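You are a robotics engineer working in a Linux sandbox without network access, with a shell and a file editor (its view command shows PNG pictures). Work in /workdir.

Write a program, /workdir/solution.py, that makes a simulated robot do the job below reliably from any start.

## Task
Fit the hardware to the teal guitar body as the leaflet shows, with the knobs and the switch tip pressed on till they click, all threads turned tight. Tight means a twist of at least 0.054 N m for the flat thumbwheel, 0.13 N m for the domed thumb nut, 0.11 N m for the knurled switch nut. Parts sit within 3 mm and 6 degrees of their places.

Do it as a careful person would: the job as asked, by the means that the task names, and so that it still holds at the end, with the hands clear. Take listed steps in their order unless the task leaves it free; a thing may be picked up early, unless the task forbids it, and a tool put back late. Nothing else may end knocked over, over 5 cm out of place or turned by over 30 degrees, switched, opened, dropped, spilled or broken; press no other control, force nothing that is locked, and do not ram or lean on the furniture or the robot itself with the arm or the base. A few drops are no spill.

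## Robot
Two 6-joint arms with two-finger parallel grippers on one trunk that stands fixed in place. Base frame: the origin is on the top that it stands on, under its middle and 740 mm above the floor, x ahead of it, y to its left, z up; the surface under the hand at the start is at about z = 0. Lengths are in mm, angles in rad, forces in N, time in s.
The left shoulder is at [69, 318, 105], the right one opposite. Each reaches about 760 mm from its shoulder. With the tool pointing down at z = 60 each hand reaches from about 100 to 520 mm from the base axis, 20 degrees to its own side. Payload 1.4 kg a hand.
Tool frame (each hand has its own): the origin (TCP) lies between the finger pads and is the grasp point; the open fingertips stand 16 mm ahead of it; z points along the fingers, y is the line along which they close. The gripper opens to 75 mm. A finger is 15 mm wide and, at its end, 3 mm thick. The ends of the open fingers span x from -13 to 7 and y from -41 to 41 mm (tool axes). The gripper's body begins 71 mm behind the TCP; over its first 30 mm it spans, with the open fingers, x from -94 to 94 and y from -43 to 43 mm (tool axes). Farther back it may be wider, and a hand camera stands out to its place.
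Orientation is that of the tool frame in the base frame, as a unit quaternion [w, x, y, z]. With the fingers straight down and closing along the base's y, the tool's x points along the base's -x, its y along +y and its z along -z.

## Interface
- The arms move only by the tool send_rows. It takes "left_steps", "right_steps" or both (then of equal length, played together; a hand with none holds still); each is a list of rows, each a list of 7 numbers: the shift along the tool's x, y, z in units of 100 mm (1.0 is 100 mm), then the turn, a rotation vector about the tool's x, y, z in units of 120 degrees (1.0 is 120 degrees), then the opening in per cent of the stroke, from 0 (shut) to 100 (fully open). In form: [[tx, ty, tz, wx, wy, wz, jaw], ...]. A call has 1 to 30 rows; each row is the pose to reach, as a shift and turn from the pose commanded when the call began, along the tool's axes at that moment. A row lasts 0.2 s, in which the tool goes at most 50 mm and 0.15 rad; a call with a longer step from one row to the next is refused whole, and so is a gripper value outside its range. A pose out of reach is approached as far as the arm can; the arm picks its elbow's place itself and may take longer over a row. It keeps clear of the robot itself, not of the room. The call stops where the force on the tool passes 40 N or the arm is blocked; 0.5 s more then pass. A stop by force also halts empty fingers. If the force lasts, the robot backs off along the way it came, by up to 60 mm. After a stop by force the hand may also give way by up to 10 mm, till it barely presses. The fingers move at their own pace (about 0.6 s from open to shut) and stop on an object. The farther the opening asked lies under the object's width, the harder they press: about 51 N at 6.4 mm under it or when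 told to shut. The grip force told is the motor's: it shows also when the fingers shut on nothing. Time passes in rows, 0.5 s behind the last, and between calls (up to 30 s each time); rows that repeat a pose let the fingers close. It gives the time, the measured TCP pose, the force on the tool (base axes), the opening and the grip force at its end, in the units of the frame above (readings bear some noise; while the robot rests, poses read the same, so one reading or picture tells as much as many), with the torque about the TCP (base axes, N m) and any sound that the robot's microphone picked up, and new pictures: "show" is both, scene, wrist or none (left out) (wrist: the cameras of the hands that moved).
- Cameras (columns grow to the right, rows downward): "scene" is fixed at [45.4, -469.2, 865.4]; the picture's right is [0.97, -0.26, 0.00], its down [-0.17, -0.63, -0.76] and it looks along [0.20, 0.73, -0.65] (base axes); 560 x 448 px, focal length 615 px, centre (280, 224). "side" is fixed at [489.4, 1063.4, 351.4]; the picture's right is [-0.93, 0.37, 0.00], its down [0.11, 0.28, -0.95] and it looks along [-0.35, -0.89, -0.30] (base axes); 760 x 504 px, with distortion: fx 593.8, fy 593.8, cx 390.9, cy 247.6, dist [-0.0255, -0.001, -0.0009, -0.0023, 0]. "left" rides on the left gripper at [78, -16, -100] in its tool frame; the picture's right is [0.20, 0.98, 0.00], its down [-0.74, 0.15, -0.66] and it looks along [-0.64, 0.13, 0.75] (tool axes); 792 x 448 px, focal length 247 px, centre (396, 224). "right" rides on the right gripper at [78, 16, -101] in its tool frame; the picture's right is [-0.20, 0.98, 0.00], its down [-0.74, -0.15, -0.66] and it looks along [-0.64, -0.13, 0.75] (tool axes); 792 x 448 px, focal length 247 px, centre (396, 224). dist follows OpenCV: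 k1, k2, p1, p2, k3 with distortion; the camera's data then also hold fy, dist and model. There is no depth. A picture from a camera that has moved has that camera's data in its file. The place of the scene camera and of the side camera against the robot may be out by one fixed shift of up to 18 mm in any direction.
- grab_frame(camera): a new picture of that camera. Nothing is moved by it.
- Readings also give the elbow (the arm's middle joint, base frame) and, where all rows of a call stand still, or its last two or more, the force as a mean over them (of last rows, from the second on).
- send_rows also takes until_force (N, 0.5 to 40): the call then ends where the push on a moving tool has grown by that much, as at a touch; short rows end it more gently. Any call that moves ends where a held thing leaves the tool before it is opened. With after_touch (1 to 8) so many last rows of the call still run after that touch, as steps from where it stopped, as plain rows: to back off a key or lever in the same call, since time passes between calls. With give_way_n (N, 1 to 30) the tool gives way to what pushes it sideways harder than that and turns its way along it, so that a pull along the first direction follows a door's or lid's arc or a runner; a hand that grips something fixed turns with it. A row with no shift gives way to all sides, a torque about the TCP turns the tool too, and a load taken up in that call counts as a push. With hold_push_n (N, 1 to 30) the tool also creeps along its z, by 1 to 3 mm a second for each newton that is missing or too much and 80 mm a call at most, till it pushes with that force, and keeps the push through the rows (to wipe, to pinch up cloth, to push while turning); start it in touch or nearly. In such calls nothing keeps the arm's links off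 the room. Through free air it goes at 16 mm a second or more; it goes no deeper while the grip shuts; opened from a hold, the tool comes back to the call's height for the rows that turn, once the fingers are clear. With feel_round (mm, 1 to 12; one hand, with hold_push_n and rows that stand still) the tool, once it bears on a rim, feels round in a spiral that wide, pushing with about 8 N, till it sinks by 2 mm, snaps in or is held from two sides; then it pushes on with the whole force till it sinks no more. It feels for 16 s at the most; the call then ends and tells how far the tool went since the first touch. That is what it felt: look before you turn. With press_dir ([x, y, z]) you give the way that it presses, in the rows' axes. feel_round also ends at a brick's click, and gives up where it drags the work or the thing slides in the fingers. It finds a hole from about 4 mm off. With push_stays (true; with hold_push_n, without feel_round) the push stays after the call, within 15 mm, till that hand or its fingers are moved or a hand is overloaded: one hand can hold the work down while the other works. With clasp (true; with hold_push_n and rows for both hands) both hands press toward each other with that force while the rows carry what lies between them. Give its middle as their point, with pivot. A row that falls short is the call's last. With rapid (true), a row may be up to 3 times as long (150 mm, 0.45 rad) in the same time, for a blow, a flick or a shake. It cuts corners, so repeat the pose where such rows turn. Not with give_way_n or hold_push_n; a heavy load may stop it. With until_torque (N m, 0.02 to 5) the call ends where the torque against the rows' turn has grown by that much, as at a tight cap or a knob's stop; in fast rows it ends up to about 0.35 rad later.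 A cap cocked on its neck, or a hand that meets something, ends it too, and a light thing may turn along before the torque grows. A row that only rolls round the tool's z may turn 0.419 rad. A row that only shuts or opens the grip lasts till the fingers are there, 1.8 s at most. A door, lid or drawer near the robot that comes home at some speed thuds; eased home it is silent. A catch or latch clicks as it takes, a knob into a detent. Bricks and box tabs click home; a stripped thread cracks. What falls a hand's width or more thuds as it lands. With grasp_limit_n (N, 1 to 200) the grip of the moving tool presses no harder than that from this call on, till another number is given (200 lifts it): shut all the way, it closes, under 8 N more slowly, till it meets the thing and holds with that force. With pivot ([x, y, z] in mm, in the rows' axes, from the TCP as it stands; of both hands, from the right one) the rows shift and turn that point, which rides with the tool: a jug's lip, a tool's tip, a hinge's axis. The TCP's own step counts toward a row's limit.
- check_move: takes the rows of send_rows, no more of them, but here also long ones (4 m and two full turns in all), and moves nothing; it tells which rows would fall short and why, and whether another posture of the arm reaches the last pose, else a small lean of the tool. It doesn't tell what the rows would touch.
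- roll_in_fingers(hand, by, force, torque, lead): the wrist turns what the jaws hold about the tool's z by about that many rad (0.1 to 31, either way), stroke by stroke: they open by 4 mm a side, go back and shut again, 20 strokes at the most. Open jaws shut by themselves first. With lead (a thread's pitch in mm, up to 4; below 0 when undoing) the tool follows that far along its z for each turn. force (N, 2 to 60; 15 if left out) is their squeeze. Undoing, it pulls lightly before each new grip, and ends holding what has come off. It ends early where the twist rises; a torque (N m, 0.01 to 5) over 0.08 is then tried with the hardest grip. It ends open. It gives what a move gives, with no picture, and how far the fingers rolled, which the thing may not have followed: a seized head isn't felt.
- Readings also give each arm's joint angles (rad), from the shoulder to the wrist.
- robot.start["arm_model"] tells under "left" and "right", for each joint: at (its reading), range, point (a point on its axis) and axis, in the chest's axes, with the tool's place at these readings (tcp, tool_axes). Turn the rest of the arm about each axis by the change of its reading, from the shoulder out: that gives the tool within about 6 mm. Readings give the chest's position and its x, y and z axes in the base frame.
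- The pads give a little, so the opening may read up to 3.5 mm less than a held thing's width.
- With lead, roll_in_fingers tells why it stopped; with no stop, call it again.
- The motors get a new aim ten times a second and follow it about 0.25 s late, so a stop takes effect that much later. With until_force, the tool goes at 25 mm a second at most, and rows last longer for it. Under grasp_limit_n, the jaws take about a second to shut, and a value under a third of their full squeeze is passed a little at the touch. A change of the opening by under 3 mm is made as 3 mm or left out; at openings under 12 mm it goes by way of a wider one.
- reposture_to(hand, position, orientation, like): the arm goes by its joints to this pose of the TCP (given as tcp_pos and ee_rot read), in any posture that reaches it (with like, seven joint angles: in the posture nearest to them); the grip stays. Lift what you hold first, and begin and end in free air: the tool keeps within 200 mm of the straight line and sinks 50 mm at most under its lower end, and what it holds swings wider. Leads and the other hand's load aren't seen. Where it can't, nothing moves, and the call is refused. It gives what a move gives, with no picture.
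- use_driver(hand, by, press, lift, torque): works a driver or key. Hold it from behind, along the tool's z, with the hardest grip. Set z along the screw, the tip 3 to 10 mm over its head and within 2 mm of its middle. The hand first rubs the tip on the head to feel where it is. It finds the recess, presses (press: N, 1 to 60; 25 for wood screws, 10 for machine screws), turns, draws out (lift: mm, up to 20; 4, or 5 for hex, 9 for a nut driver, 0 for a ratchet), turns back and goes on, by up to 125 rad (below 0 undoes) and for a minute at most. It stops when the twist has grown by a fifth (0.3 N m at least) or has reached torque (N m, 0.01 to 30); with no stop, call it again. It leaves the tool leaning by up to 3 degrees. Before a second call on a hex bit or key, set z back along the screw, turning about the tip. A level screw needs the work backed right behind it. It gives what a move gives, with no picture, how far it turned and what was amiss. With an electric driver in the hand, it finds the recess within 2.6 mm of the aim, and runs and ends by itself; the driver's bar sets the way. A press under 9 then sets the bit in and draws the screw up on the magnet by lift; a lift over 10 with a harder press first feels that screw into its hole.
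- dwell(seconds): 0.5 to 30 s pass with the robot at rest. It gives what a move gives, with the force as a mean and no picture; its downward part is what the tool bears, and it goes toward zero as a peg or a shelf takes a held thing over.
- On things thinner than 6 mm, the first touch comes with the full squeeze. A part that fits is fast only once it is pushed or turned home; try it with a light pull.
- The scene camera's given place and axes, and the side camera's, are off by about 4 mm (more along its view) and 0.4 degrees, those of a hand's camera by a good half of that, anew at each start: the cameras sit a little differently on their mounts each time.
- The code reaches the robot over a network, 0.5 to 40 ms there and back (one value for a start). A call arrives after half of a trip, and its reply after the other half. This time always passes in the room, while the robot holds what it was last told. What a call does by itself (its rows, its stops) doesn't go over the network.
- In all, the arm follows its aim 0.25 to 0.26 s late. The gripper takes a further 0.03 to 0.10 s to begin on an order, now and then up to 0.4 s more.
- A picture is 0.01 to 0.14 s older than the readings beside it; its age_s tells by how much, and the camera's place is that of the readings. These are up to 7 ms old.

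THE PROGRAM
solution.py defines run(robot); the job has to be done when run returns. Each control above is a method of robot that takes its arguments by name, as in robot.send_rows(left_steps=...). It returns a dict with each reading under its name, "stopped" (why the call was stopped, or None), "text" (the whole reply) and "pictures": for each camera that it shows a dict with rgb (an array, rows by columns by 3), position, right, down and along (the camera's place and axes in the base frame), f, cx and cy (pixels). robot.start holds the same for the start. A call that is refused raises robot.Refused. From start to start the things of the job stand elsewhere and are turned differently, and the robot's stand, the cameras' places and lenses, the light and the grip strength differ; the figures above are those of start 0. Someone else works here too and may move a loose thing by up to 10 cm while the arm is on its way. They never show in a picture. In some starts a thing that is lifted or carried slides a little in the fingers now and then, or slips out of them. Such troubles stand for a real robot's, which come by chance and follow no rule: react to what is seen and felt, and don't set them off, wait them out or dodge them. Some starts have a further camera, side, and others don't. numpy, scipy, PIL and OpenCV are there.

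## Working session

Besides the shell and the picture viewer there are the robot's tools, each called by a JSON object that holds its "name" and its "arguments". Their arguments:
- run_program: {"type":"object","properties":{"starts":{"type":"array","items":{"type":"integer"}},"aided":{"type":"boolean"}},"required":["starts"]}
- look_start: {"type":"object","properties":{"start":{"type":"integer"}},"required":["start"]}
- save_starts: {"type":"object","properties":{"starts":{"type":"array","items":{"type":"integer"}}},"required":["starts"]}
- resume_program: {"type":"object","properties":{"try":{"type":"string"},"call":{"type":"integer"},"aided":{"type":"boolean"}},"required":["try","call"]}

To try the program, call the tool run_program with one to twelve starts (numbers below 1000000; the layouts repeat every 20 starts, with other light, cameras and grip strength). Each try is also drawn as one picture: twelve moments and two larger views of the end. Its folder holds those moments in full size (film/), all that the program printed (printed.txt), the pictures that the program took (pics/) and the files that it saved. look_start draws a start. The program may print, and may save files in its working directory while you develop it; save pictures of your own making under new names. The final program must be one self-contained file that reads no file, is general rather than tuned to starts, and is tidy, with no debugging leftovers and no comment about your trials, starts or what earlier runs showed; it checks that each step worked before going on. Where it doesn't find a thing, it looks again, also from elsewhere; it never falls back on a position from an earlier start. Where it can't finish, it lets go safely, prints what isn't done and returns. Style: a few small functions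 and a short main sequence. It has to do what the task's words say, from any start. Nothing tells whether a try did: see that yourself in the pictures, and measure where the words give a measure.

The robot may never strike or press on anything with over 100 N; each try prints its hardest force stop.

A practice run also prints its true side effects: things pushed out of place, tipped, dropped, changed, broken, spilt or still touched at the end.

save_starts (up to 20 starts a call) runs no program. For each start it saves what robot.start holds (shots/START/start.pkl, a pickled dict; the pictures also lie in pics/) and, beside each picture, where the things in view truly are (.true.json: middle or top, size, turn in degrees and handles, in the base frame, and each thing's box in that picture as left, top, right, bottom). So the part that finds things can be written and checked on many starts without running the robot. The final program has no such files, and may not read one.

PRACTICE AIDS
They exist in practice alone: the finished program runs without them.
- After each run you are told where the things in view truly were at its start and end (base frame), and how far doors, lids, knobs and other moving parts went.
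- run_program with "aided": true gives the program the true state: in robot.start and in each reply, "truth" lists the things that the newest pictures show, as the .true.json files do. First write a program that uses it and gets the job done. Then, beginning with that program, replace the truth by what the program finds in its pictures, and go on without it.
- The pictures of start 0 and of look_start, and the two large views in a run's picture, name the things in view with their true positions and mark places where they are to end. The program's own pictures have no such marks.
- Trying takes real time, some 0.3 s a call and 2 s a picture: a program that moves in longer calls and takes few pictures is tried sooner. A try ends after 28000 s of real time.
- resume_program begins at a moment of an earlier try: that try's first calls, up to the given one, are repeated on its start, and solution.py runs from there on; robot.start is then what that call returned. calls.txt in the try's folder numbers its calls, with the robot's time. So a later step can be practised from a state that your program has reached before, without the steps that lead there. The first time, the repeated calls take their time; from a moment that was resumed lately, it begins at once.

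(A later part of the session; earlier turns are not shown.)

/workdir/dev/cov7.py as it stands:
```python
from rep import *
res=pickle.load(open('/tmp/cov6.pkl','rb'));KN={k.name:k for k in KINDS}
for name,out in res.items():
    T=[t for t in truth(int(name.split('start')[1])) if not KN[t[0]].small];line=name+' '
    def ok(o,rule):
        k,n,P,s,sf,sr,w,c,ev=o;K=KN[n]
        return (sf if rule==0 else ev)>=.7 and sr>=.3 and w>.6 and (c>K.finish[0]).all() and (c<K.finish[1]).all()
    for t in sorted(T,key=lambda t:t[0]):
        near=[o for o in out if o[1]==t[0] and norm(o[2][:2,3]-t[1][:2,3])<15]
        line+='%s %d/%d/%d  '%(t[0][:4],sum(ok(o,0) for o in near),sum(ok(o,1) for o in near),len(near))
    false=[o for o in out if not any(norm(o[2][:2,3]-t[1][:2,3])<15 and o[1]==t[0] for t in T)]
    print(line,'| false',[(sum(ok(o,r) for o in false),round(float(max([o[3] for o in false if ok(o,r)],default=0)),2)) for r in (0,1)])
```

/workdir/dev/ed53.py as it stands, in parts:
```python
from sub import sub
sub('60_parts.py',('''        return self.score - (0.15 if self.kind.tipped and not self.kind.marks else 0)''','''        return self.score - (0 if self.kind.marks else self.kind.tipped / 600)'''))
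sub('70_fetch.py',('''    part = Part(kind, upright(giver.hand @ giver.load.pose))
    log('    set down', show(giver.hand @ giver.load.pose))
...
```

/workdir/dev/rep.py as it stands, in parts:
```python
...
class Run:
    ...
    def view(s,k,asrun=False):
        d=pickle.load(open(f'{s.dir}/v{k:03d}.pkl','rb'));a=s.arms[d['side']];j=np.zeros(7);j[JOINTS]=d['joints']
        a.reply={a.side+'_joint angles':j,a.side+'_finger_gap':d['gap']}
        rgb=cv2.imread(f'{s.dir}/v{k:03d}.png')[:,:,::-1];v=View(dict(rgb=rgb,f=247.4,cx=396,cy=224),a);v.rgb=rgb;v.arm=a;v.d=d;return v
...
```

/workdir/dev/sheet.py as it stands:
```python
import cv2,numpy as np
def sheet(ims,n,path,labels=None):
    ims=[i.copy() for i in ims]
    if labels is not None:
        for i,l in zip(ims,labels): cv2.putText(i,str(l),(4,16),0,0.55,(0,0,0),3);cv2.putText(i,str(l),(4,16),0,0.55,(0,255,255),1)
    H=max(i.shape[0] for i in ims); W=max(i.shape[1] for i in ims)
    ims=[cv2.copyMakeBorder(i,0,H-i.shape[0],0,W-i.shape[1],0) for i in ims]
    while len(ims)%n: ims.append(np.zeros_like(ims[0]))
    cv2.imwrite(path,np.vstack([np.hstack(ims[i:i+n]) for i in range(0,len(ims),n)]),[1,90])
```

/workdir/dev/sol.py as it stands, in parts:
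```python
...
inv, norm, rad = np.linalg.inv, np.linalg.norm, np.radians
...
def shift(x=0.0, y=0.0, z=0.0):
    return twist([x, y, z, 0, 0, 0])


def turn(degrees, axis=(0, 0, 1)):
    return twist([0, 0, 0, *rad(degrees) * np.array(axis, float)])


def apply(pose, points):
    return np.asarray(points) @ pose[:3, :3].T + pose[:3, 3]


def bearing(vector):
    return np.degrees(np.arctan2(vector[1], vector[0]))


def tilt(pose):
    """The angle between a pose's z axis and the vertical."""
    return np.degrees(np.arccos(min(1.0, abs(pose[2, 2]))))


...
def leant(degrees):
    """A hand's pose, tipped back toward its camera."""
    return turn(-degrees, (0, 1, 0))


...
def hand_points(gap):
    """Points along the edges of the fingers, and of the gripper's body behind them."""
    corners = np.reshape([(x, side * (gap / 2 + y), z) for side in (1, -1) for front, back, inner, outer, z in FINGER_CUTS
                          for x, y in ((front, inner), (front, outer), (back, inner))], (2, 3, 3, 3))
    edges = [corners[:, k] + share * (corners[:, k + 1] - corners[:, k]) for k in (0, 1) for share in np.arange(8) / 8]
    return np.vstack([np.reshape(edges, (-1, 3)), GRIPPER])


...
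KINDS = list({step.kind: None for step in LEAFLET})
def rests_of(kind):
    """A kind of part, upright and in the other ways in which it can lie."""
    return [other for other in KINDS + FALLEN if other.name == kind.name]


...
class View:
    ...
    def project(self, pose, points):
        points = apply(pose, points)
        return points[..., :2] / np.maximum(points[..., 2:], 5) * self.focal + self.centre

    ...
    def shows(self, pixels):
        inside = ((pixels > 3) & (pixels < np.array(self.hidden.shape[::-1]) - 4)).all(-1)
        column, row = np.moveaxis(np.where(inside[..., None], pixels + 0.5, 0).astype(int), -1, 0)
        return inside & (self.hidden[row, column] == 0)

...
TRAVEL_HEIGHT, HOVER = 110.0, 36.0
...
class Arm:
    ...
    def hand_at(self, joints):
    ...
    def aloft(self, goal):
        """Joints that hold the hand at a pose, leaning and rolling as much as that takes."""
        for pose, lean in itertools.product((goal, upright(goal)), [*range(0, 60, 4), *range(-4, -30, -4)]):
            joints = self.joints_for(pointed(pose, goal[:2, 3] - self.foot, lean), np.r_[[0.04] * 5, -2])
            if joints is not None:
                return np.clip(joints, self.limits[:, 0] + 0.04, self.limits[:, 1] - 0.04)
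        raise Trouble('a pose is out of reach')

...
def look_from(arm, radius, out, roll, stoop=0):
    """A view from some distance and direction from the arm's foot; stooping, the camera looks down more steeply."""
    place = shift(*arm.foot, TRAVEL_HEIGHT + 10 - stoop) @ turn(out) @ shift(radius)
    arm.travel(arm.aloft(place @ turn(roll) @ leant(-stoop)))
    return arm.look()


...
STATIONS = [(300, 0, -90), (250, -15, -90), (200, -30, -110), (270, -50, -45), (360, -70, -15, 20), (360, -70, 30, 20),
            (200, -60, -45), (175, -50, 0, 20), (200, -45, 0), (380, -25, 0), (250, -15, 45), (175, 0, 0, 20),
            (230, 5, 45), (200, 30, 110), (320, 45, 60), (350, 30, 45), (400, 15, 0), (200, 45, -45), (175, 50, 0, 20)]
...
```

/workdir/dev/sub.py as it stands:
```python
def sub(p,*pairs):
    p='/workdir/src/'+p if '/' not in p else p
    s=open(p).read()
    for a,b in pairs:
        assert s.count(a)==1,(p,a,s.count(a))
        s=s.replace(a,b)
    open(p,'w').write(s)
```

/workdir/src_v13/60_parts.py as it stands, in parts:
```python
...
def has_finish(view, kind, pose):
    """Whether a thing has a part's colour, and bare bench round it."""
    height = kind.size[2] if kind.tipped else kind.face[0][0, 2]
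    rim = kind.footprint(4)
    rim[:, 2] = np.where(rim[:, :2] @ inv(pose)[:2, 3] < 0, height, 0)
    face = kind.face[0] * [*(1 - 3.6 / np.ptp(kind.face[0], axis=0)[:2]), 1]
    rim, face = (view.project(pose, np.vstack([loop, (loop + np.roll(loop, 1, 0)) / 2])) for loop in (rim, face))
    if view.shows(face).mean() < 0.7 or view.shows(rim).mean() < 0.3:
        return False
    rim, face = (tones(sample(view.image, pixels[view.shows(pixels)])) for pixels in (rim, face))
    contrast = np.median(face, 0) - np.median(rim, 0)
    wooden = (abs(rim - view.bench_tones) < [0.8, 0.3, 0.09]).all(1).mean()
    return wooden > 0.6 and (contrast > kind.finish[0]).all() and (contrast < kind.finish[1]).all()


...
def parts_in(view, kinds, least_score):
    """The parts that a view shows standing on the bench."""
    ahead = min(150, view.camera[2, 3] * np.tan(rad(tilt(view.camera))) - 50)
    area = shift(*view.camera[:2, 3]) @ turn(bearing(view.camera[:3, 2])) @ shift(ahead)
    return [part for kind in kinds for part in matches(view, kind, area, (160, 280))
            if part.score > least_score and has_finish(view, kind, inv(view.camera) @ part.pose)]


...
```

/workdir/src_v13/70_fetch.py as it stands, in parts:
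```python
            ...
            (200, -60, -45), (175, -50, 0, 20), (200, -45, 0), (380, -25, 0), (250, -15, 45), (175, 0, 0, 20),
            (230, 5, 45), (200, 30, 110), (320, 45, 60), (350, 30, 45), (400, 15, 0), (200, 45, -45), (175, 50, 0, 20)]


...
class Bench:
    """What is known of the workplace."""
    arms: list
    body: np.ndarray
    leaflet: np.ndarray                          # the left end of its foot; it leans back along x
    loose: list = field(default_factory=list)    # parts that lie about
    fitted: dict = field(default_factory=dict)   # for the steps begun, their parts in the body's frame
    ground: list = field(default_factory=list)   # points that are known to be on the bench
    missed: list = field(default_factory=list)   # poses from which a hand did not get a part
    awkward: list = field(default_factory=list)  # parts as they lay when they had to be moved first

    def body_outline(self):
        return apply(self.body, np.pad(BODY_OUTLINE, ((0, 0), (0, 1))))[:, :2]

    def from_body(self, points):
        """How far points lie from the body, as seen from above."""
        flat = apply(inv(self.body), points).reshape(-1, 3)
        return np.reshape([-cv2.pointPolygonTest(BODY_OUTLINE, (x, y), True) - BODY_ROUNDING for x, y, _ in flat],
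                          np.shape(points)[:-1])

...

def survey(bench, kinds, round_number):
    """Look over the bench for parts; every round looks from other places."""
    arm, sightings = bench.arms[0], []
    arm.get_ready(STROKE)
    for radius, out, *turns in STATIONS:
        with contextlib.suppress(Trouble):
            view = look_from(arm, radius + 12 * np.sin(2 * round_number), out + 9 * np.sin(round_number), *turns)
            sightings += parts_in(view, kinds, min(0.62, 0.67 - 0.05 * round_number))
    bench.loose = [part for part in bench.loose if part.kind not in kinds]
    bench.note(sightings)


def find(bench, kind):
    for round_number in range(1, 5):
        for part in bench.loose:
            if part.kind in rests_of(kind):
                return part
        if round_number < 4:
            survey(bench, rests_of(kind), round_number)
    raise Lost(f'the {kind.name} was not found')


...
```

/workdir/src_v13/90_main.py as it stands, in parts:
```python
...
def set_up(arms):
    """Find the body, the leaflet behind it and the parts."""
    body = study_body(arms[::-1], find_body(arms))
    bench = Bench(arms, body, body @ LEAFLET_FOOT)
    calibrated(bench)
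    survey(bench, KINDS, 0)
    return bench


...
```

```bash
cd /workdir/dev; ls ../shots | tr '\n' ' '; sed -i 's/<15/<35/g' cov7.py; sed -i 's/(sum(ok(o,r) for o in false)/(int(sum(ok(o,r) for o in false))/' cov7.py; PYTHONPATH=.:$PYTHONPATH python3 cov7.py; sed -n 787,885p ../solution.py
```

```text
0 1 10 11 12 13 14 15 16 17 18 19 2 3 4 5 6 7 8 9 058_start440 blac 9/9/9  brid 2/2/2  gold 16/16/16  jack 3/5/5  ring 11/11/11  ring 6/6/7  tail 1/2/2   | false [(3, 0.72), (4, 0.72)]
058_start441 blac 7/8/10  brid 2/3/3  gold 15/15/19  jack 4/4/5  ring 6/7/14  ring 7/6/11  tail 4/5/5   | false [(0, 0.0), (0, 0.0)]
058_start442 blac 4/4/6  brid 5/6/7  gold 12/11/13  jack 6/6/7  ring 15/14/18  ring 5/5/10  tail 6/6/7   | false [(5, 0.77), (5, 0.77)]
058_start443 blac 5/6/6  brid 3/3/4  gold 19/19/22  jack 4/4/4  ring 12/13/18  ring 8/9/11  tail 2/2/2   | false [(2, 0.7), (2, 0.7)]
058_start446 blac 5/5/6  brid 5/5/6  gold 8/8/15  jack 7/7/7  ring 9/9/13  ring 6/6/10  tail 4/5/7   | false [(2, 0.74), (2, 0.74)]
058_start447 blac 7/7/7  brid 5/5/6  gold 9/10/14  jack 8/8/8  ring 11/11/16  ring 7/7/8  tail 2/3/4   | false [(3, 0.69), (4, 0.69)]
058_start449 blac 4/4/5  brid 3/4/5  gold 8/9/15  jack 8/9/9  ring 12/12/14  ring 5/5/8  tail 5/7/7   | false [(4, 0.68), (4, 0.68)]
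058_start452 blac 5/5/5  brid 6/6/6  gold 14/15/17  jack 7/8/8  ring 11/11/13  ring 5/6/10  tail 3/4/4   | false [(3, 0.69), (4, 0.83)]
058_start453 blac 6/6/7  brid 0/1/1  gold 19/19/22  jack 3/4/4  ring 14/14/17  ring 6/6/9  tail 0/0/0   | false [(7, 0.95), (7, 0.95)]
058_start454 blac 6/6/6  brid 5/6/10  gold 12/12/14  jack 7/8/8  ring 10/9/15  ring 8/8/9  tail 2/3/3   | false [(4, 0.73), (4, 0.73)]
058_start457 blac 5/4/6  brid 4/5/6  gold 14/14/14  jack 7/8/8  ring 11/11/16  ring 6/7/10  tail 4/5/5   | false [(0, 0.0), (0, 0.0)]
058_start458 blac 5/4/6  brid 3/4/5  gold 13/14/16  jack 7/8/8  ring 11/10/18  ring 6/6/8  tail 5/5/5   | false [(3, 0.66), (3, 0.66)]
060_start444 blac 5/5/8  brid 1/4/4  gold 13/12/13  jack 4/5/5  ring 4/6/14  ring 5/3/10  tail 4/4/4   | false [(1, 0.62), (1, 0.62)]
060_start445 blac 4/4/6  brid 1/3/3  gold 13/13/18  jack 4/4/4  ring 14/14/16  ring 12/13/15  tail 1/2/2   | false [(0, 0.0), (1, 0.69)]
060_start448 blac 7/6/8  brid 2/2/2  gold 23/24/24  jack 6/6/6  ring 8/8/15  ring 9/10/12  tail 2/2/2   | false [(1, 0.73), (1, 0.73)]
060_start450 blac 4/4/5  brid 2/3/4  gold 18/20/20  jack 4/4/4  ring 8/9/10  ring 6/8/9  tail 2/2/2   | false [(1, 0.66), (1, 0.66)]
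060_start451 blac 9/10/11  brid 2/2/2  gold 18/18/21  jack 5/6/6  ring 11/11/13  ring 3/4/5  tail 2/2/2   | false [(5, 0.78), (6, 0.78)]
060_start455 blac 7/7/9  brid 6/6/6  gold 8/9/10  jack 4/4/4  ring 3/5/7  ring 3/5/5  tail 2/2/2   | false [(3, 0.63), (3, 0.63)]
060_start456 blac 10/11/11  brid 3/3/3  gold 15/16/17  jack 2/2/3  ring 11/10/16  ring 7/8/9  tail 1/2/2   | false [(13, 0.73), (13, 0.73)]
060_start459 blac 6/6/9  brid 3/3/3  gold 10/10/16  jack 4/4/4  ring 4/6/8  ring 2/3/5  tail 2/2/2   | false [(2, 0.7), (2, 0.7)]
060_start460 blac 10/10/11  brid 2/2/2  gold 16/17/18  jack 3/6/6  ring 10/10/12  ring 7/7/8  tail 1/2/2   | false [(7, 0.68), (9, 0.81)]
060_start461 blac 6/7/8  brid 3/4/4  gold 12/12/15  jack 4/4/4  ring 5/6/15  ring 8/7/14  tail 3/4/4   | false [(2, 0.7), (3, 0.7)]
060_start462 blac 5/5/6  brid 6/6/6  gold 10/11/12  jack 6/6/7  ring 13/12/18  ring 5/5/7  tail 5/5/7   | false [(2, 0.72), (2, 0.72)]
060_start463 blac 5/5/6  brid 3/3/3  gold 18/18/23  jack 3/3/4  ring 14/16/19  ring 9/10/11  tail 1/1/2   | false [(2, 0.81), (2, 0.81)]
063_start480 blac 8/8/9  brid 2/2/2  gold 15/15/17  jack 3/5/5  ring 9/9/12  ring 6/6/9  tail 1/2/2   | false [(3, 0.7), (3, 0.7)]
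063_start493 blac 5/5/6  brid 1/1/1  gold 19/19/22  jack 2/3/3  ring 15/15/16  ring 7/7/10  tail 0/0/0   | false [(7, 0.96), (7, 0.96)]
# ------------------------------------------------------------------ the body, and calibration by it

def spot_body(view):
    """A rough pose of the body, from the shape of its teal top."""
    xs, ys = np.arange(0, 760, 2.0), np.arange(-560, 560, 2.0)
    colour, seen = view.from_above(shift(z=BODY_HEIGHT), xs, ys)
    top = (np.clip(teal(colour) / 0.1, -1, 1) * seen).astype(np.float32)
    best = (-1, None)
    for yaw in range(-42, 43, 6):
        outlines = [np.round(outline[:, :2] @ turn(yaw)[1::-1, :2].T / 2 + 145).astype(np.int32)
                    for outline in (BODY_OUTLINE, *CAVITIES)]
        inside = cv2.fillPoly(np.zeros((291, 291), np.uint8), outlines, 1)
        bands = cv2.dilate(inside, np.ones((15, 15))) - cv2.erode(inside, np.ones((15, 15)))
        match = cv2.filter2D(top, -1, np.float32(bands * (2.0 * inside - 1) / bands.sum()))
        i, j = np.unravel_index(match.argmax(), match.shape)
        best = max(best, (match[i, j], shift(xs[i], ys[j], BODY_HEIGHT) @ turn(yaw)), key=lambda pair: pair[0])
    return best[1]


def fit_body(view, rough, screens=()):
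    guess, doubt = inv(view.camera) @ rough, spread(15, 15, 15, 5, 5)
    first = view.fit(CAVITIES, guess, doubt, (12, 9, 7, 5, 4), [*PEGS, *screens], True)
    return view.fit(CAVITIES + PEGS, guess, doubt, (4, 3, 3, 2, 2), screens, True, first.pose)


def seat_camera(arm, views):
    """Find where the camera sits on the hand, from the fingers in its pictures."""
    mounts, guess, doubt = [], inv(arm.mount), spread(3, 3, 3, 0.01, 0.01)
    for view in views:
        masked, view.hidden = view.hidden, np.zeros_like(view.hidden)
        view.hidden[270:] = 1
        fits = [view.fit(fingers(view.gap), guess, doubt, (8, 6, 4, 3, 2, 2), start=guess @ shift(x, y))
                for x in span(3, 3) for y in span(6, 3)]
        mounts.append(inv(max(fits, key=lambda fit: fit.edges).pose)[:3, 3])
        view.hidden = masked
    arm.mount[:3, 3] = np.median(mounts, axis=0)


def calibrate(arms, sights, body):
    """Find the arms' errors and the body's pose, from (arm, view, fit) of the body."""
    def unpack(values):
        for arm, errors in zip(arms, values[4:].reshape(len(arms), -1)):
            arm.errors = errors * LIKELY_ERRORS
        return shift(values[0], values[1], BODY_HEIGHT + values[2]) @ turn(values[3])

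    def misfits(values):
        placed = unpack(values)
        return np.array([scale @ untwist(inv(fit.pose) @ inv(arm.hand_at(view.joints) @ arm.mount) @ placed)
                         for (arm, view, fit), scale in zip(sights, scales)])

    play = np.diag(spread(0.7, 0.7, 0.7, 0.2, 0.2) ** 2)
    scales = [inv(np.linalg.cholesky(play + inv(fit.weight + 1e-6 * np.eye(6)))) for _, _, fit in sights]
    values = np.r_[body[:2, 3], 0, bearing(body[:3, 0]), np.zeros(len(arms) * len(LIKELY_ERRORS))]
    prior = np.r_[0, 0, 1, 0, np.ones(len(values) - 4)]
    for tolerance in (1000, 30, 8, 4):
        misfit = misfits(values)
        slopes = np.array([(misfits(values + step) - misfit).ravel() * 100 for step in np.eye(len(values)) / 100])
        weights = np.repeat(1 / (1 + (norm(misfit, axis=1) / tolerance) ** 2), 6)
        weighed = slopes * weights
        values -= np.linalg.solve(weighed @ slopes.T + np.diag(prior), weighed @ misfit.ravel() + prior * values)
    return unpack(values)


def look_from(arm, radius, out, roll, stoop=0):
    """A view from some distance and direction from the arm's foot; stooping, the camera looks down more steeply."""
    place = shift(*arm.foot, TRAVEL_HEIGHT + 10 - stoop) @ turn(out) @ shift(radius)
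    arm.travel(arm.aloft(place @ turn(roll) @ leant(-stoop)))
    return arm.look()


def sight_body(view):
    fit = fit_body(view, spot_body(view))
    return fit if fit.support > 0.6 and fit.edges > 200 else None


def find_body(arms):
    """Look for the body with one hand after the other, and return its rough pose."""
    for out, arm in itertools.product((-40, -10, -65), arms):
        view = look_from(arm, 270, out * np.sign(arm.foot[1]), 0)
        fit = sight_body(view)
        if fit:
            return view.camera @ fit.pose
    raise Trouble('the teal body was not found')


def study_body(arms, body):
    """Look at the body from several sides with each hand, and calibrate the arms by it."""
    sights = []
    for arm in arms:
        middle, views = apply(body, [-10, -10, 0])[:2] - arm.foot, []
        for roll, back in ((-95, 30), (-50, 40), (0, 130), (0, 20), (50, 40), (95, 30)):
            place = middle - apply(turn(bearing(middle) + roll), [back, 0, 0])[:2]
            views.append(look_from(arm, min(norm(place), 460), bearing(place), roll))
        seat_camera(arm, views)
        fits = [(arm, view, sight_body(view)) for view in views]
        sights += [sight for sight in fits if sight[2]]
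    return calibrate(arms, sights, body)
```

```bash
cd /workdir/dev; sed -n 499,786p ../solution.py
```

```text
# ------------------------------------------------------------------ arms

JOINTS = [0, 1, 3, 4, 5, 6]
STROKE = 75.0
ROW_UNITS = np.r_[[100] * 3, rad([120] * 3)]
TRAVEL_HEIGHT, HOVER = 110.0, 36.0
SWING_RADIUS = 430.0    # within which a hand and its load pass clear of the leaflet
BERTH = 12.0
MAST_ROOM = 75.0        # between the mast on the origin and the middle of a forearm or wrist
LEAST_BEND = 0.55       # rad; with a straighter elbow the hand wanders
PARKING = {'left': 40, 'right': 0}
LINK_MASSES = np.array([0, 1.5, 1.0, 0.5, 0.4, 0.8])
# Joint offsets, sag per N m, the hand's seat and the arm's foot, as far as they are likely to be off.
LIKELY_ERRORS = np.r_[rad([2] * 6), rad([0.3] * 6), spread(0.5, 0.5, 0.5, 0.3, 0.3), spread(0.5, 0.5, 0.5, 0.1, 0.1)]


def squared(pose):
    """The pose with exactly square axes."""
    left, _, right = np.linalg.svd(pose[:3, :3])
    return np.block([[left @ right, pose[:3, 3:]], [pose[3]]])


class Arm:
    """One arm. Its poses are true ones: the errors of its readings are allowed for."""
    clicked = False     # whether the last part that was set on its place has clicked home, and not popped out again

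    def __init__(self, robot, side):
        self.robot, self.side, self.reply = robot, side, robot.start
        model, chest = robot.start['arm_model'][side], np.array(robot.start['chest position'])
        self.zero, self.limits, self.pivots, self.axes = (np.array(model[key], float)[JOINTS]
                                                          for key in ('at', 'range', 'point', 'axis'))
        self.pivots += chest
        self.limits[2, 0] = LEAST_BEND
        self.flange = shift(*model['tcp'] + chest)
        self.flange[:3, :3] = np.transpose(model['tool_axes'])
        self.flange = squared(self.flange) @ inv(TCP)
        picture = robot.start['pictures'][side]
        camera = shift(*picture['position'])
        camera[:3, :3] = np.c_[picture['right'], picture['down'], picture['along']]
        self.mount = inv(self.reading) @ squared(camera)
        self.errors = np.zeros(len(LIKELY_ERRORS))
        self.opening, self.partner = STROKE, None
        self.table = 0.0    # the height at which its fingertips meet the bench
        self.load = None    # the part that it holds, in the hand's frame
        self.taken = None   # the pose in which it took that

    joints = property(lambda self: np.array(self.reply[self.side + '_joint angles'])[JOINTS])
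    gap = property(lambda self: self.reply[self.side + '_finger_gap'])
    force = property(lambda self: np.array(self.reply[self.side + '_contact_force']))
    reading = property(lambda self: self.chain(self.joints)[0])
    hand = property(lambda self: self.hand_at(self.joints))
    foot = property(lambda self: self.pivots[0, :2])

    def chain(self, joints):
        """The hand's pose, the joints' axes and points on them, as the robot reckons them."""
        pose, axes, pivots = np.eye(4), [], []
        for angle, axis, pivot in zip(joints - self.zero, self.axes, self.pivots):
            axes.append(pose[:3, :3] @ axis)
            pivots.append(apply(pose, pivot))
            step = twist([0, 0, 0, *axis * angle])
            step[:3, 3] = pivot - step[:3, :3] @ pivot
            pose = pose @ step
        return pose @ self.flange, np.array(axes), np.array(pivots)

    def hand_at(self, joints):
        offsets, sag, seat, foot = self.errors.reshape(4, 6)
        pose, axes, pivots = self.chain(joints)
        centres = (pivots + np.vstack([pivots[1:], apply(pose, [-10, 0, 75])])) / 2
        levers = np.triu(np.ones((6, 6))) * LINK_MASSES
        moments = levers @ centres - levers.sum(1)[:, None] * pivots
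        torques = (axes * np.cross(moments, [0, 0, -9.81e-3])).sum(1)
        pose = self.chain(joints + offsets + sag * torques)[0] @ twist(seat)
        return shift(*self.foot) @ twist(foot) @ shift(*-self.foot) @ pose

    def joints_for(self, goal, margin=0.0):
        """Joint readings that put the hand at a pose, or None if it is out of reach."""
        if norm(goal[:2, 3] - self.foot) > 680:
            return None
        out = bearing(goal[:2, 3] - self.foot)
        roll = (bearing(goal[:3, 0]) - out + 180) % 360 - 180
        joints = np.array([rad(out) * self.axes[0, 2], 0.5, 1.4, 1.2, 1.57, rad(roll) * np.sign(self.axes[5, 2])])
        for _ in range(25):
            pose, (_, axes, pivots) = self.hand_at(joints), self.chain(joints)
            error = np.r_[goal[:3, 3] - pose[:3, 3], 200 * untwist(goal @ inv(pose))[3:]]
            if norm(error) < 0.05:
                inside = (joints > self.limits[:, 0] + margin) & (joints < self.limits[:, 1] - margin)
                return joints if inside.all() else None
            slopes = np.c_[np.cross(axes, pose[:3, 3] - pivots), 200 * axes].T
            step = np.linalg.solve(slopes.T @ slopes + 10 * np.eye(6), slopes.T @ error)
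            joints = joints + step / max(1, abs(step).max() / 0.4)
        return None

    def underside(self, goal, opening):
        """Points on the hand at a pose, and under its wrist."""
        wrist = [disc(35, z - 42, x, y)[::5] for x, y, z in self.chain(self.solve(goal))[2][3:]]
        return np.vstack([apply(goal, hand_points(opening)), *wrist])

    def to_robot(self, pose):
        """The way from a pose to the nearest thing of the robot's that stands on the bench."""
        return min((foot - pose[:2, 3] for foot in (self.foot, self.partner.foot, np.zeros(2))), key=norm)

    def from_mast(self, joints):
        """The room to spare between the mast and the arm, from its elbow on."""
        pivots = self.chain(joints + self.errors[:6])[2]
        return norm(np.linspace(pivots[2:-1, :2], pivots[3:, :2], 12), axis=2).min() - MAST_ROOM

    def rows(self, start, poses):
        moves = [np.zeros(6)]
        for pose in poses:
            move = untwist(inv(start @ TCP) @ pose @ TCP)
            if norm(move[3:] - moves[-1][3:]) > np.pi:
                move[3:] *= 1 - 2 * np.pi / norm(move[3:])
            moves.append(move)
        return [[*map(float, move / ROW_UNITS), self.opening / STROKE * 100] for move in moves[1:]]

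    def play(self, waypoints, step=47, **options):
        """Command straight lines through poses, given as the robot reckons them, in rows no longer than step.
        The arm keeps its present lag."""
        poses = [self.reading]
        for waypoint in waypoints:
            poses += line(poses[-1], waypoint, step, 0.42 if options.get('rapid') else 0.14)
        for first in range(0, len(poses) - 1, 30):
            rows = self.rows(poses[first], poses[first + 1:first + 31])
            try:
                self.reply = self.robot.send_rows(**{self.side + '_steps': rows}, **options)
            except self.robot.Refused as refusal:
                raise Trouble(f'a move was refused: {refusal}')
            for sound in re.findall('snap|click|pop', self.reply['text'].partition('heard:')[2]):
                Arm.clicked = sound != 'pop'
            if self.reply['stopped'] and 'until_torque' in options and 'torque' in self.reply['stopped']:
                return
            if self.reply['stopped']:
                raise Trouble(f"the {self.side} hand {self.reply['stopped']}")
            if 'leant on' in self.reply['text']:
                raise Cramped(f'the {self.side} arm has touched something')
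            if 'would meet' in self.reply['text'] and norm((self.reading - poses[:first + 31][-1])[:3, 3]) > 12:
                raise Cramped(f'the robot is in the way of its {self.side} hand')

    def solve(self, goal):
        joints = self.joints_for(goal, -0.2)
        if joints is None:
            raise Trouble('a pose is out of reach')
        return joints

    def reckoned(self, goal):
        return self.chain(self.solve(goal))[0]

    def move(self, *goals, step=30, **options):
        """Go through poses in straight lines."""
        self.play([self.reckoned(goal) for goal in goals], step, **options)

    def slant(self, goal):
        """A small turn of every joint that raises the hand 9 mm over a pose, and tilts it as little as that allows."""
        joints = self.solve(goal)
        pose, axes, pivots = self.chain(joints)
        tilts = np.array(list(itertools.product(span(4), repeat=3)))
        slopes = np.c_[np.cross(axes, pose[:3, 3] - pivots), axes].T
        turns = np.linalg.solve(slopes, np.c_[np.zeros_like(tilts) + [0, 0, 9], rad(tilts)].T).T
        beyond = np.maximum(self.limits[:, 0] - joints - 3 * turns, joints + 3 * turns - self.limits[:, 1]).max(1)
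        least = np.minimum(np.degrees(abs(turns)).min(1), 0.8)
        return turns[np.argmax(least - norm(tilts, axis=1) / 20 - 9 * np.maximum(beyond + 0.02, 0))]

    def steer(self, aim, sight):
        """Come down on a pose from above. Every joint keeps turning one way, so that its friction stays the same,
        and the aim is corrected by sight on the way."""
        slant = self.slant(aim())
        self.swing(self.solve(aim()) + 3 * slant)
        for share, rows in ((2, 2), (1, 4), (0.35, 4), (0, 3)):
            route = np.linspace(self.joints, self.solve(aim()) + share * slant, rows + 1)
            self.play([self.chain(joints)[0] for joints in route[1:]])
            if 0 < share < 2:
                sight()

    def berth(self, goal):
        """How far the hand stays from meeting the robot itself if it comes down on a pose: BERTH at most,
        and minus infinity if it cannot get there."""
        way, stages = self.to_robot(goal) / norm(self.to_robot(goal)), []
        for nearer, height in ((0, HOVER), (0, 6), (0, 0), (BERTH / 3, 0), (BERTH / 1.5, 0), (BERTH, 0)):
            pose = shift(*nearer * way) @ (poised(goal, height) if height else goal)
            stages.append(self.joints_for(pose, 0 if nearer else 0.04))
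            if stages[-1] is None:
                return -np.inf
        room = min(BERTH, *map(self.from_mast, stages[:3]))
        if room < 0:
            return -np.inf
        if not self.partner.load:
            self.partner.park()
        try:
            route = [*np.linspace(self.over(self.hand), self.over(goal), 6), *stages]
            rows = self.rows(self.reading, [self.chain(joints)[0] for joints in route])
            text = self.robot.check_move(**{self.side + '_steps': rows})['text']
        except (Trouble, self.robot.Refused):
            return -np.inf
        short = re.search(r'short: row (\d+)', text)
        if not short or 'the other arm' in text and self.partner.load:
            return room
        return min(room, {10: 0, 11: BERTH / 3, 12: BERTH / 1.5}.get(int(short[1]), -np.inf))

    def set_fingers(self, opening):
        self.opening = opening
        self.play([self.reading])

    def get_ready(self, opening):
        self.rise()
        self.set_fingers(opening)

    def bearing_down(self, force):
        return dict(hold_push_n=force, press_dir=(-(self.hand @ TCP)[2, :3]).tolist())

    def press(self, force, rows):
        """Sink till the hand bears down with a force."""
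        self.play([self.reading] * rows, **self.bearing_down(force))

    def swing(self, joints):
        """Go by the joints, without dipping on the way."""
        start, poses = self.joints, [self.reading]
        low, high = self.chain(start)[0], self.chain(joints)[0]
        route = []
        for share in np.linspace(0, 1, 121)[1:]:
            between = start + share * (joints - start)
            pose = self.chain(between)[0]
            dip = low[2, 3] + share * (high[2, 3] - low[2, 3]) - pose[2, 3]
            between[1] -= max(dip, 0) / max(norm(pose[:2, 3] - self.foot), 150)
            route.append(self.chain(between)[0])
        for pose, following in zip(route, route[1:]):
            if len(line(poses[-1], following, 24 if self.load else 45, 0.138)) > 1:
                poses.append(pose)
        self.play(poses[1:] + [high])

    def lift(self, height):
        """Draw the hand back along its fingers, as far as the robot itself leaves room."""
        with contextlib.suppress(Cramped):
            self.swing(self.aloft(self.hand @ shift(z=height)))

    def rise(self):
        """Go up to the height for travelling; and away from the robot itself, if that is in the way."""
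        with contextlib.suppress(Trouble):
            if self.hand[2, 3] < HOVER - 10:
                self.lift(HOVER - self.hand[2, 3])
        try:
            if self.hand[2, 3] < TRAVEL_HEIGHT - 10:
                self.swing(self.over(self.hand))
        except Cramped:
            way = self.to_robot(self.hand)
            self.swing(self.over(shift(*-100 * way / norm(way)) @ self.hand))

    def park(self):
        """Leave the middle of the bench to the other arm."""
        if (PARKING[self.side] - bearing(self.hand[:2, 3] - self.foot)) * np.sign(self.foot[1]) > 10:
            self.cross(self.aloft(shift(*self.foot, TRAVEL_HEIGHT) @ turn(PARKING[self.side]) @ shift(280)))

    def travel(self, joints):
        """Go through free air, with the other arm out of the way."""
        if self.from_mast(joints) < 0:
            raise Cramped(f'the mast is in the way of the {self.side} arm')
        self.partner.park()
        self.cross(joints)

    def cross(self, joints):
        """Rise and swing across the bench, drawn in if it is a long way round."""
        self.rise()
        if abs(joints[0] - self.joints[0]) > 0.15:
            for pose in (self.hand, self.hand_at(joints)):
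                out = pose[:2, 3] - self.foot
                if norm(out) > SWING_RADIUS + 35:
                    self.swing(self.aloft(shift(*out * (SWING_RADIUS / norm(out) - 1)) @ pose))
        self.swing(joints)

    def over(self, goal):
        """Joints for travelling over a pose, or beside it if it is close to the arm's foot."""
        out = goal[:2, 3] - self.foot
        return self.aloft(shift(*out * max(0, 200 / norm(out) - 1), TRAVEL_HEIGHT - goal[2, 3]) @ goal)

    def go_over(self, goal):
        self.travel(self.over(goal))

    def aloft(self, goal):
        """Joints that hold the hand at a pose, leaning and rolling as much as that takes."""
        for pose, lean in itertools.product((goal, upright(goal)), [*range(0, 60, 4), *range(-4, -30, -4)]):
            joints = self.joints_for(pointed(pose, goal[:2, 3] - self.foot, lean), np.r_[[0.04] * 5, -2])
            if joints is not None:
                return np.clip(joints, self.limits[:, 0] + 0.04, self.limits[:, 1] - 0.04)
        raise Trouble('a pose is out of reach')

    def look(self):
        return View(self.robot.grab_frame(camera=self.side)['pictures'][self.side], self)
```

```bash
cd /workdir/dev; cat > cov8.py <<'E'
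from rep import *
R=Run('063_start480');v=R.view(29);a=v.arm;print(a.foot)
def cam(radius,out,roll,stoop=0):
    place=shift(*a.foot,TRAVEL_HEIGHT+10-stoop)@turn(out)@shift(radius)
    j=a.aloft(place@turn(roll)@leant(-stoop));return a.hand_at(j)@a.mount,a.hand_at(j)
L,W=97,13
g=np.array([(x*L/2,y*W/2,13.5) for x in np.linspace(-1,1,9) for y in (-.7,.7)])
xs,ys=np.arange(400,661,20),np.arange(180,681,20)
def cover(st):
    c,h=cam(*st);ahead=min(150,c[2,3]*np.tan(rad(tilt(c)))-50)
    area=shift(*c[:2,3])@turn(bearing(c[:3,2]))@shift(ahead);out=np.zeros((len(xs),len(ys)))
    for i,x in enumerate(xs):
        for j,y in enumerate(ys):
            loc=apply(inv(area),[x,y,0])
            if abs(loc[0])<155 and abs(loc[1])<275:
                out[i,j]=np.mean([v.shows(v.project(inv(c)@shift(x,y)@turn(yaw),g)).mean()>=.8 for yaw in (65,90,115)])
    return out,h
def pr(m):
    print('    ',' '.join('%3d'%y for y in ys))
    for x,r in zip(xs,m):print(x,'',' '.join('%3.0f'%q for q in r))
tot=sum(cover(s)[0] for s in STATIONS);pr(tot)
cands={}
for r in (300,350,400,430):
    for o in range(-30,55,8):
        for roll in range(-90,91,22):
            for stoop in (0,20):
                try: m,h=cover((r,o,roll,stoop))
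                except Trouble: continue
                P=apply(h,hand_points(75))
                if (513+.58*P[:,2]-P[:,0]).min()>45 and tilt(h)<25: cands[(r,o,roll,stoop)]=m
print(len(cands))
w=np.outer(xs<=640,(ys>=220)&(ys<=640))
for n in range(4):
    best=max(cands,key=lambda s:(w*(1-0.45**(tot+cands[s]))).sum());tot=tot+cands[best];print(best);pr(tot)
E
time PYTHONPATH=.:$PYTHONPATH python3 cov8.py
```

```text
[ 60.  300.1]
     180 200 220 240 260 280 300 320 340 360 380 400 420 440 460 480 500 520 540 560 580 600 620 640 660 680
400    3   4   5   6   6   7   7   6   6   4   3   3   3   4   4   4   4   3   3   3   4   4   4   3   3   3
420    3   4   4   5   6   6   6   6   6   5   4   3   3   4   4   4   3   2   3   3   3   3   3   3   3   3
440    3   4   3   5   5   6   7   5   4   5   4   4   2   3   3   3   1   1   1   2   2   3   3   3   3   3
460    3   3   3   4   5   5   6   4   4   4   3   2   2   2   3   3   2   1   1   2   2   2   2   2   3   3
480    3   3   4   4   6   5   5   4   4   4   2   2   2   2   2   2   2   1   1   1   2   2   2   2   2   2
500    4   4   4   5   6   5   4   4   4   3   2   1   2   2   2   2   2   2   1   1   1   2   2   2   2   2
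520    3   3   4   5   6   4   4   4   3   3   3   1   2   2   2   2   1   1   1   0   1   2   2   2   2   1
540    2   2   4   4   5   4   4   4   3   3   3   1   2   2   2   2   1   1   1   0   0   1   1   0   1   1
560    2   3   3   3   5   4   4   4   2   2   2   1   2   2   2   2   2   1   1   1   0   0   0   0   0   0
580    2   2   2   2   2   4   4   3   2   2   1   0   2   2   2   2   2   1   1   1   1   0   0   0   0   0
600    2   2   2   2   2   3   3   3   2   2   1   0   2   2   2   2   2   2   1   1   1   0   0   0   0   0
620    1   2   2   2   2   2   2   2   2   2   1   0   1   2   2   2   2   2   1   1   1   1   0   0   0   0
640    1   2   2   2   2   2   1   1   1   1   0   0   0   1   1   1   1   1   1   1   1   1   0   0   0   0
660    1   2   1   1   1   1   0   1   1   0   0   0   0   0   0   0   0   0   0   0   0   0   0   0   0   0
782
(430, 10, -24, 0)
     180 200 220 240 260 280 300 320 340 360 380 400 420 440 460 480 500 520 540 560 580 600 620 640 660 680
400    3   4   5   6   6   7   7   6   6   4   3   3   3   4   4   4   4   3   3   3   4   4   4   3   3   3
420    4   4   5   5   6   6   6   6   6   5   4   3   3   4   4   4   3   2   3   3   3   3   3   3   3   3
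440    4   5   4   6   6   7   8   6   5   6   5   5   3   4   4   4   2   2   2   2   3   3   3   3   3   3
460    4   4   4   5   6   6   7   5   5   5   4   3   3   3   4   4   3   2   2   3   3   3   3   3   3   3
480    4   4   5   5   7   6   6   5   5   5   3   3   3   3   3   3   3   2   2   2   3   3   3   3   2   2
500    5   5   5   6   7   6   5   5   5   4   3   2   3   3   3   3   3   3   2   2   2   3   3   3   2   2
520    4   4   5   6   7   5   5   5   4   4   4   2   3   3   3   3   2   2   2   1   2   3   3   3   2   1
540    3   3   5   5   6   5   5   5   4   4   4   2   3   3   3   3   2   2   2   1   1   2   2   1   1   1
560    3   4   4   4   5   5   5   4   3   3   3   2   3   3   3   3   3   2   2   2   1   1   1   1   0   0
580    3   3   3   3   2   4   4   4   2   3   2   1   3   3   3   3   3   2   2   2   2   1   1   1   0   0
600    3   3   2   2   2   3   3   3   3   3   2   1   2   3   3   3   3   3   2   2   2   1   1   1   0   0
620    2   2   2   2   2   2   2   2   3   3   2   1   2   2   2   2   2   3   2   2   2   2   1   1   0   0
640    1   2   2   2   2   2   1   2   2   2   1   1   0   1   1   1   1   1   2   2   2   2   1   1   0   0
660    1   2   1   1   1   1   1   2   2   1   1   1   0   0   0   0   0   0   1   1   1   1   1   1   0   0
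(400, 10, -24, 0)
     180 200 220 240 260 280 300 320 340 360 380 400 420 440 460 480 500 520 540 560 580 600 620 640 660 680
400    4   5   6   7   7   8   8   7   7   5   4   3   4   4   4   4   4   4   3   4   4   4   4   3   3   3
420    5   5   6   6   7   7   7   7   7   6   5   4   4   5   5   5   4   3   4   4   4   4   4   3   3   3
440    5   6   5   7   7   8   9   7   6   7   6   6   4   5   5   5   3   3   3   3   4   4   4   4   3   3
460    5   5   5   6   7   7   8   6   6   6   5   4   4   4   5   5   4   3   3   4   4   4   4   4   3   3
480    5   5   6   6   8   7   7   6   6   6   4   4   4   4   4   4   4   3   3   3   4   4   4   4   2   2
500    6   6   6   7   8   7   6   6   6   5   4   3   4   4   4   4   4   4   3   3   3   4   4   4   2   2
520    5   5   6   7   8   6   6   6   5   5   5   3   4   4   4   4   3   3   3   2   3   4   4   4   2   1
540    4   4   6   6   6   5   5   5   5   5   5   3   4   4   4   4   3   3   3   2   2   3   3   2   1   1
560    4   4   4   4   5   5   5   4   4   4   4   3   4   4   4   4   4   3   3   3   2   2   2   2   0   0
580    3   3   3   3   2   4   4   4   3   4   3   2   3   3   3   3   3   3   3   3   3   2   2   2   0   0
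600    3   3   2   2   2   3   3   4   4   4   3   2   2   3   3   3   3   4   3   3   3   2   2   2   0   0
620    2   2   2   2   2   2   3   3   4   4   3   2   2   2   2   2   2   3   3   3   3   3   2   2   0   0
640    1   2   2   2   2   2   2   3   3   3   2   2   0   1   1   1   1   1   2   3   3   3   2   2   0   0
660    1   2   1   1   1   1   2   3   3   2   2   2   0   0   0   0   0   0   1   2   2   2   2   2   0   0
(430, 18, -24, 0)
     180 200 220 240 260 280 300 320 340 360 380 400 420 440 460 480 500 520 540 560 580 600 620 640 660 680
400    4   5   6   7   7   8   8   7   7   5   4   3   4   4   4   4   4   4   3   4   4   5   5   4   4   4
420    5   5   6   6   7   7   7   7   7   6   5   4   5   6   6   6   5   4   5   5   5   5   5   4   4   4
440    5   6   6   7   8   9  10   8   7   8   7   7   5   6   6   6   4   4   4   4   5   5   5   5   4   4
460    5   6   6   7   8   8   9   7   7   7   6   5   5   5   6   6   5   4   4   5   5   5   5   5   4   4
480    6   6   7   7   9   8   8   7   7   7   5   5   5   5   5   5   5   4   4   4   5   5   5   5   3   3
500    7   7   7   8   9   8   7   7   7   6   5   4   5   5   5   5   5   5   4   4   4   5   5   5   3   3
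520    6   6   7   8   9   7   7   7   6   6   6   4   5   5   5   5   4   4   4   3   4   5   5   5   3   2
540    5   5   7   7   7   6   6   6   6   6   6   4   5   5   5   5   4   4   4   3   3   4   4   3   2   2
560    5   5   5   5   6   6   6   5   4   5   5   3   5   5   5   5   5   4   4   4   3   3   3   3   1   1
580    4   4   4   4   3   5   5   5   3   4   3   3   4   4   4   4   4   4   3   4   3   3   3   3   1   1
600    4   4   3   3   3   3   3   4   4   4   3   3   3   4   4   4   3   4   3   3   3   3   3   3   1   1
620    3   3   3   3   3   3   3   3   4   4   3   2   3   3   3   3   3   3   3   3   3   3   3   3   1   1
640    2   3   3   3   2   2   2   3   3   3   2   3   1   2   2   2   1   1   2   3   3   3   3   3   1   0
660    2   3   2   1   1   1   2   3   3   2   2   3   1   1   1   1   1   0   1   2   2   2   2   2   0   0
(430, 10, -46, 0)
     180 200 220 240 260 280 300 320 340 360 380 400 420 440 460 480 500 520 540 560 580 600 620 640 660 680
400    5   6   7   8   8   9   9   8   7   5   4   3   4   4   4   4   4   4   3   4   4   5   5   4   4   4
420    6   6   7   7   8   8   8   8   8   7   6   4   5   6   6   6   5   4   5   5   5   5   5   4   4   4
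440    6   7   7   8   9  10  11   9   8   9   8   7   5   6   6   6   4   4   4   4   5   5   5   5   4   4
460    6   7   7   8   9   9  10   8   8   8   7   6   6   6   6   6   5   4   4   5   5   5   5   5   4   4
480    7   7   8   8  10   9   9   8   8   8   6   6   6   6   6   6   6   5   4   4   5   5   5   5   3   3
500    8   8   8   9  10   9   8   8   8   7   6   5   6   6   6   6   6   6   5   4   4   5   5   5   3   3
520    7   7   7   8   9   7   7   7   7   7   7   5   6   6   6   6   5   5   5   4   4   5   5   5   3   2
540    5   5   7   7   7   6   6   6   7   7   7   5   6   6   6   6   5   5   5   4   4   5   5   4   2   2
560    5   5   5   5   6   6   6   6   5   6   6   4   6   6   6   6   6   5   5   5   4   4   4   3   1   1
580    4   4   4   4   3   6   6   6   4   5   4   4   5   5   5   5   5   5   4   5   4   4   4   3   1   1
600    4   4   3   3   4   4   4   5   5   5   4   4   4   5   5   5   4   5   4   4   4   4   4   3   1   1
620    3   3   3   4   4   4   4   4   5   5   4   3   3   4   4   4   4   4   4   4   4   4   3   3   1   1
640    2   3   3   4   3   3   3   4   4   3   2   3   1   2   3   3   2   2   3   4   4   4   3   3   1   0
660    2   3   2   1   2   2   3   4   4   2   2   3   1   1   1   2   2   1   2   3   3   3   2   2   0   0
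real	1m3.145s
user	1m3.205s
sys	0m0.068s
```

```bash
cd /workdir/dev; cat > ed60.py <<'E'
from sub import sub
sub('60_parts.py',
("""    rim, face = (view.project(pose, np.vstack([loop, (loop + np.roll(loop, 1, 0)) / 2])) for loop in (rim, face))
    if view.shows(face).mean() < 0.7 or view.shows(rim).mean() < 0.3:
""","""    extent = view.project(pose, [face * [share, 1, 1] for share in np.linspace(1, min(kind.size[:2]) / kind.size[0], 3)])
    rim, face = (view.project(pose, np.vstack([loop, (loop + np.roll(loop, 1, 0)) / 2])) for loop in (rim, face))
    if view.shows(extent).mean() < 0.7 or min(view.shows(rim).mean(), view.shows(face).mean()) < 0.3:
"""))
sub('70_fetch.py',
("""            (230, 5, 45), (200, 30, 110), (320, 45, 60), (350, 30, 45), (400, 15, 0), (200, 45, -45), (175, 50, 0, 20)]
""","""            (230, 5, 45), (200, 30, 110), (320, 45, 60), (350, 30, 45), (400, 15, 0), (400, 10, -24), (425, 18, -24),
            (200, 45, -45), (175, 50, 0, 20)]
"""),
("""    awkward: list = field(default_factory=list)  # parts as they lay when they had to be moved first
""","""    awkward: list = field(default_factory=list)  # parts as they lay when they had to be moved first
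    surveys: int = 0                             # how often it has been looked over
"""),
('''def survey(bench, kinds, round_number):
    """Look over the bench for parts; every round looks from other places."""
    arm, sightings = bench.arms[0], []
''','''def survey(bench, kinds, least_score=0.62):
    """Look over the bench for parts, each time from other places."""
    arm, sightings, count = bench.arms[0], [], bench.surveys
    bench.surveys += 1
'''),
("""            view = look_from(arm, radius + 12 * np.sin(2 * round_number), out + 9 * np.sin(round_number), *turns)
            sightings += parts_in(view, kinds, min(0.62, 0.67 - 0.05 * round_number))
""","""            view = look_from(arm, radius + 12 * np.sin(2 * count), out + 9 * np.sin(count), *turns)
            sightings += parts_in(view, kinds, least_score)
"""),
("""    for round_number in range(1, 5):
        for part in bench.loose:
            if part.kind in rests_of(kind):
                return part
        if round_number < 4:
            survey(bench, rests_of(kind), round_number)
    raise Lost""","""    rests = rests_of(kind)
    for least_score in (0.62, 0.57, 0.52):
        if not any(part.kind in rests for part in bench.loose):
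            survey(bench, rests, least_score)
    for part in bench.loose:
        if part.kind in rests:
            return part
    raise Lost"""))
sub('90_main.py',("survey(bench, KINDS, 0)","survey(bench, KINDS)"))
E
PYTHONPATH=.:$PYTHONPATH python3 ed60.py; diff -r ../src ../src_v13; awk '$4=="check_move"{n++; if(n==1)s=$1" t="$2} $4!="check_move"{if(n>20)print s,n; n=0}' ../runs/062_start493/calls.txt;echo; awk '$4=="check_move"{n++; if(n==1)s=$1" t="$2} $4!="check_move"{if(n>20)print s,n; n=0}' ../runs/061_start473/calls.txt
```

```text
diff -r ../src/60_parts.py ../src_v13/60_parts.py
67d66
<     extent = view.project(pose, [face * [share, 1, 1] for share in np.linspace(1, min(kind.size[:2]) / kind.size[0], 3)])
69c68
<     if view.shows(extent).mean() < 0.7 or min(view.shows(rim).mean(), view.shows(face).mean()) < 0.3:
---
>     if view.shows(face).mean() < 0.7 or view.shows(rim).mean() < 0.3:
diff -r ../src/70_fetch.py ../src_v13/70_fetch.py
8,9c8
<             (230, 5, 45), (200, 30, 110), (320, 45, 60), (350, 30, 45), (400, 15, 0), (400, 10, -24), (425, 18, -24),
<             (200, 45, -45), (175, 50, 0, 20)]
---
>             (230, 5, 45), (200, 30, 110), (320, 45, 60), (350, 30, 45), (400, 15, 0), (200, 45, -45), (175, 50, 0, 20)]
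23d21
<     surveys: int = 0                             # how often it has been looked over
57,60c55,57
< def survey(bench, kinds, least_score=0.62):
<     """Look over the bench for parts, each time from other places."""
<     arm, sightings, count = bench.arms[0], [], bench.surveys
<     bench.surveys += 1
---
> def survey(bench, kinds, round_number):
>     """Look over the bench for parts; every round looks from other places."""
>     arm, sightings = bench.arms[0], []
64,65c61,62
<             view = look_from(arm, radius + 12 * np.sin(2 * count), out + 9 * np.sin(count), *turns)
<             sightings += parts_in(view, kinds, least_score)
---
>             view = look_from(arm, radius + 12 * np.sin(2 * round_number), out + 9 * np.sin(round_number), *turns)
>             sightings += parts_in(view, kinds, min(0.62, 0.67 - 0.05 * round_number))
71,77c68,73
<     rests = rests_of(kind)
<     for least_score in (0.62, 0.57, 0.52):
<         if not any(part.kind in rests for part in bench.loose):
<             survey(bench, rests, least_score)
<     for part in bench.loose:
<         if part.kind in rests:
<             return part
---
>     for round_number in range(1, 5):
>         for part in bench.loose:
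>             if part.kind in rests_of(kind):
>                 return part
>         if round_number < 4:
>             survey(bench, rests_of(kind), round_number)
diff -r ../src/90_main.py ../src_v13/90_main.py
99c99
<     survey(bench, KINDS)
---
>     survey(bench, KINDS, 0)
739 t=897.7 1109
1893 t=1052.2 978
2910 t=1182.6 1073
4022 t=1310.3 1072

777 t=973.0 1081
```

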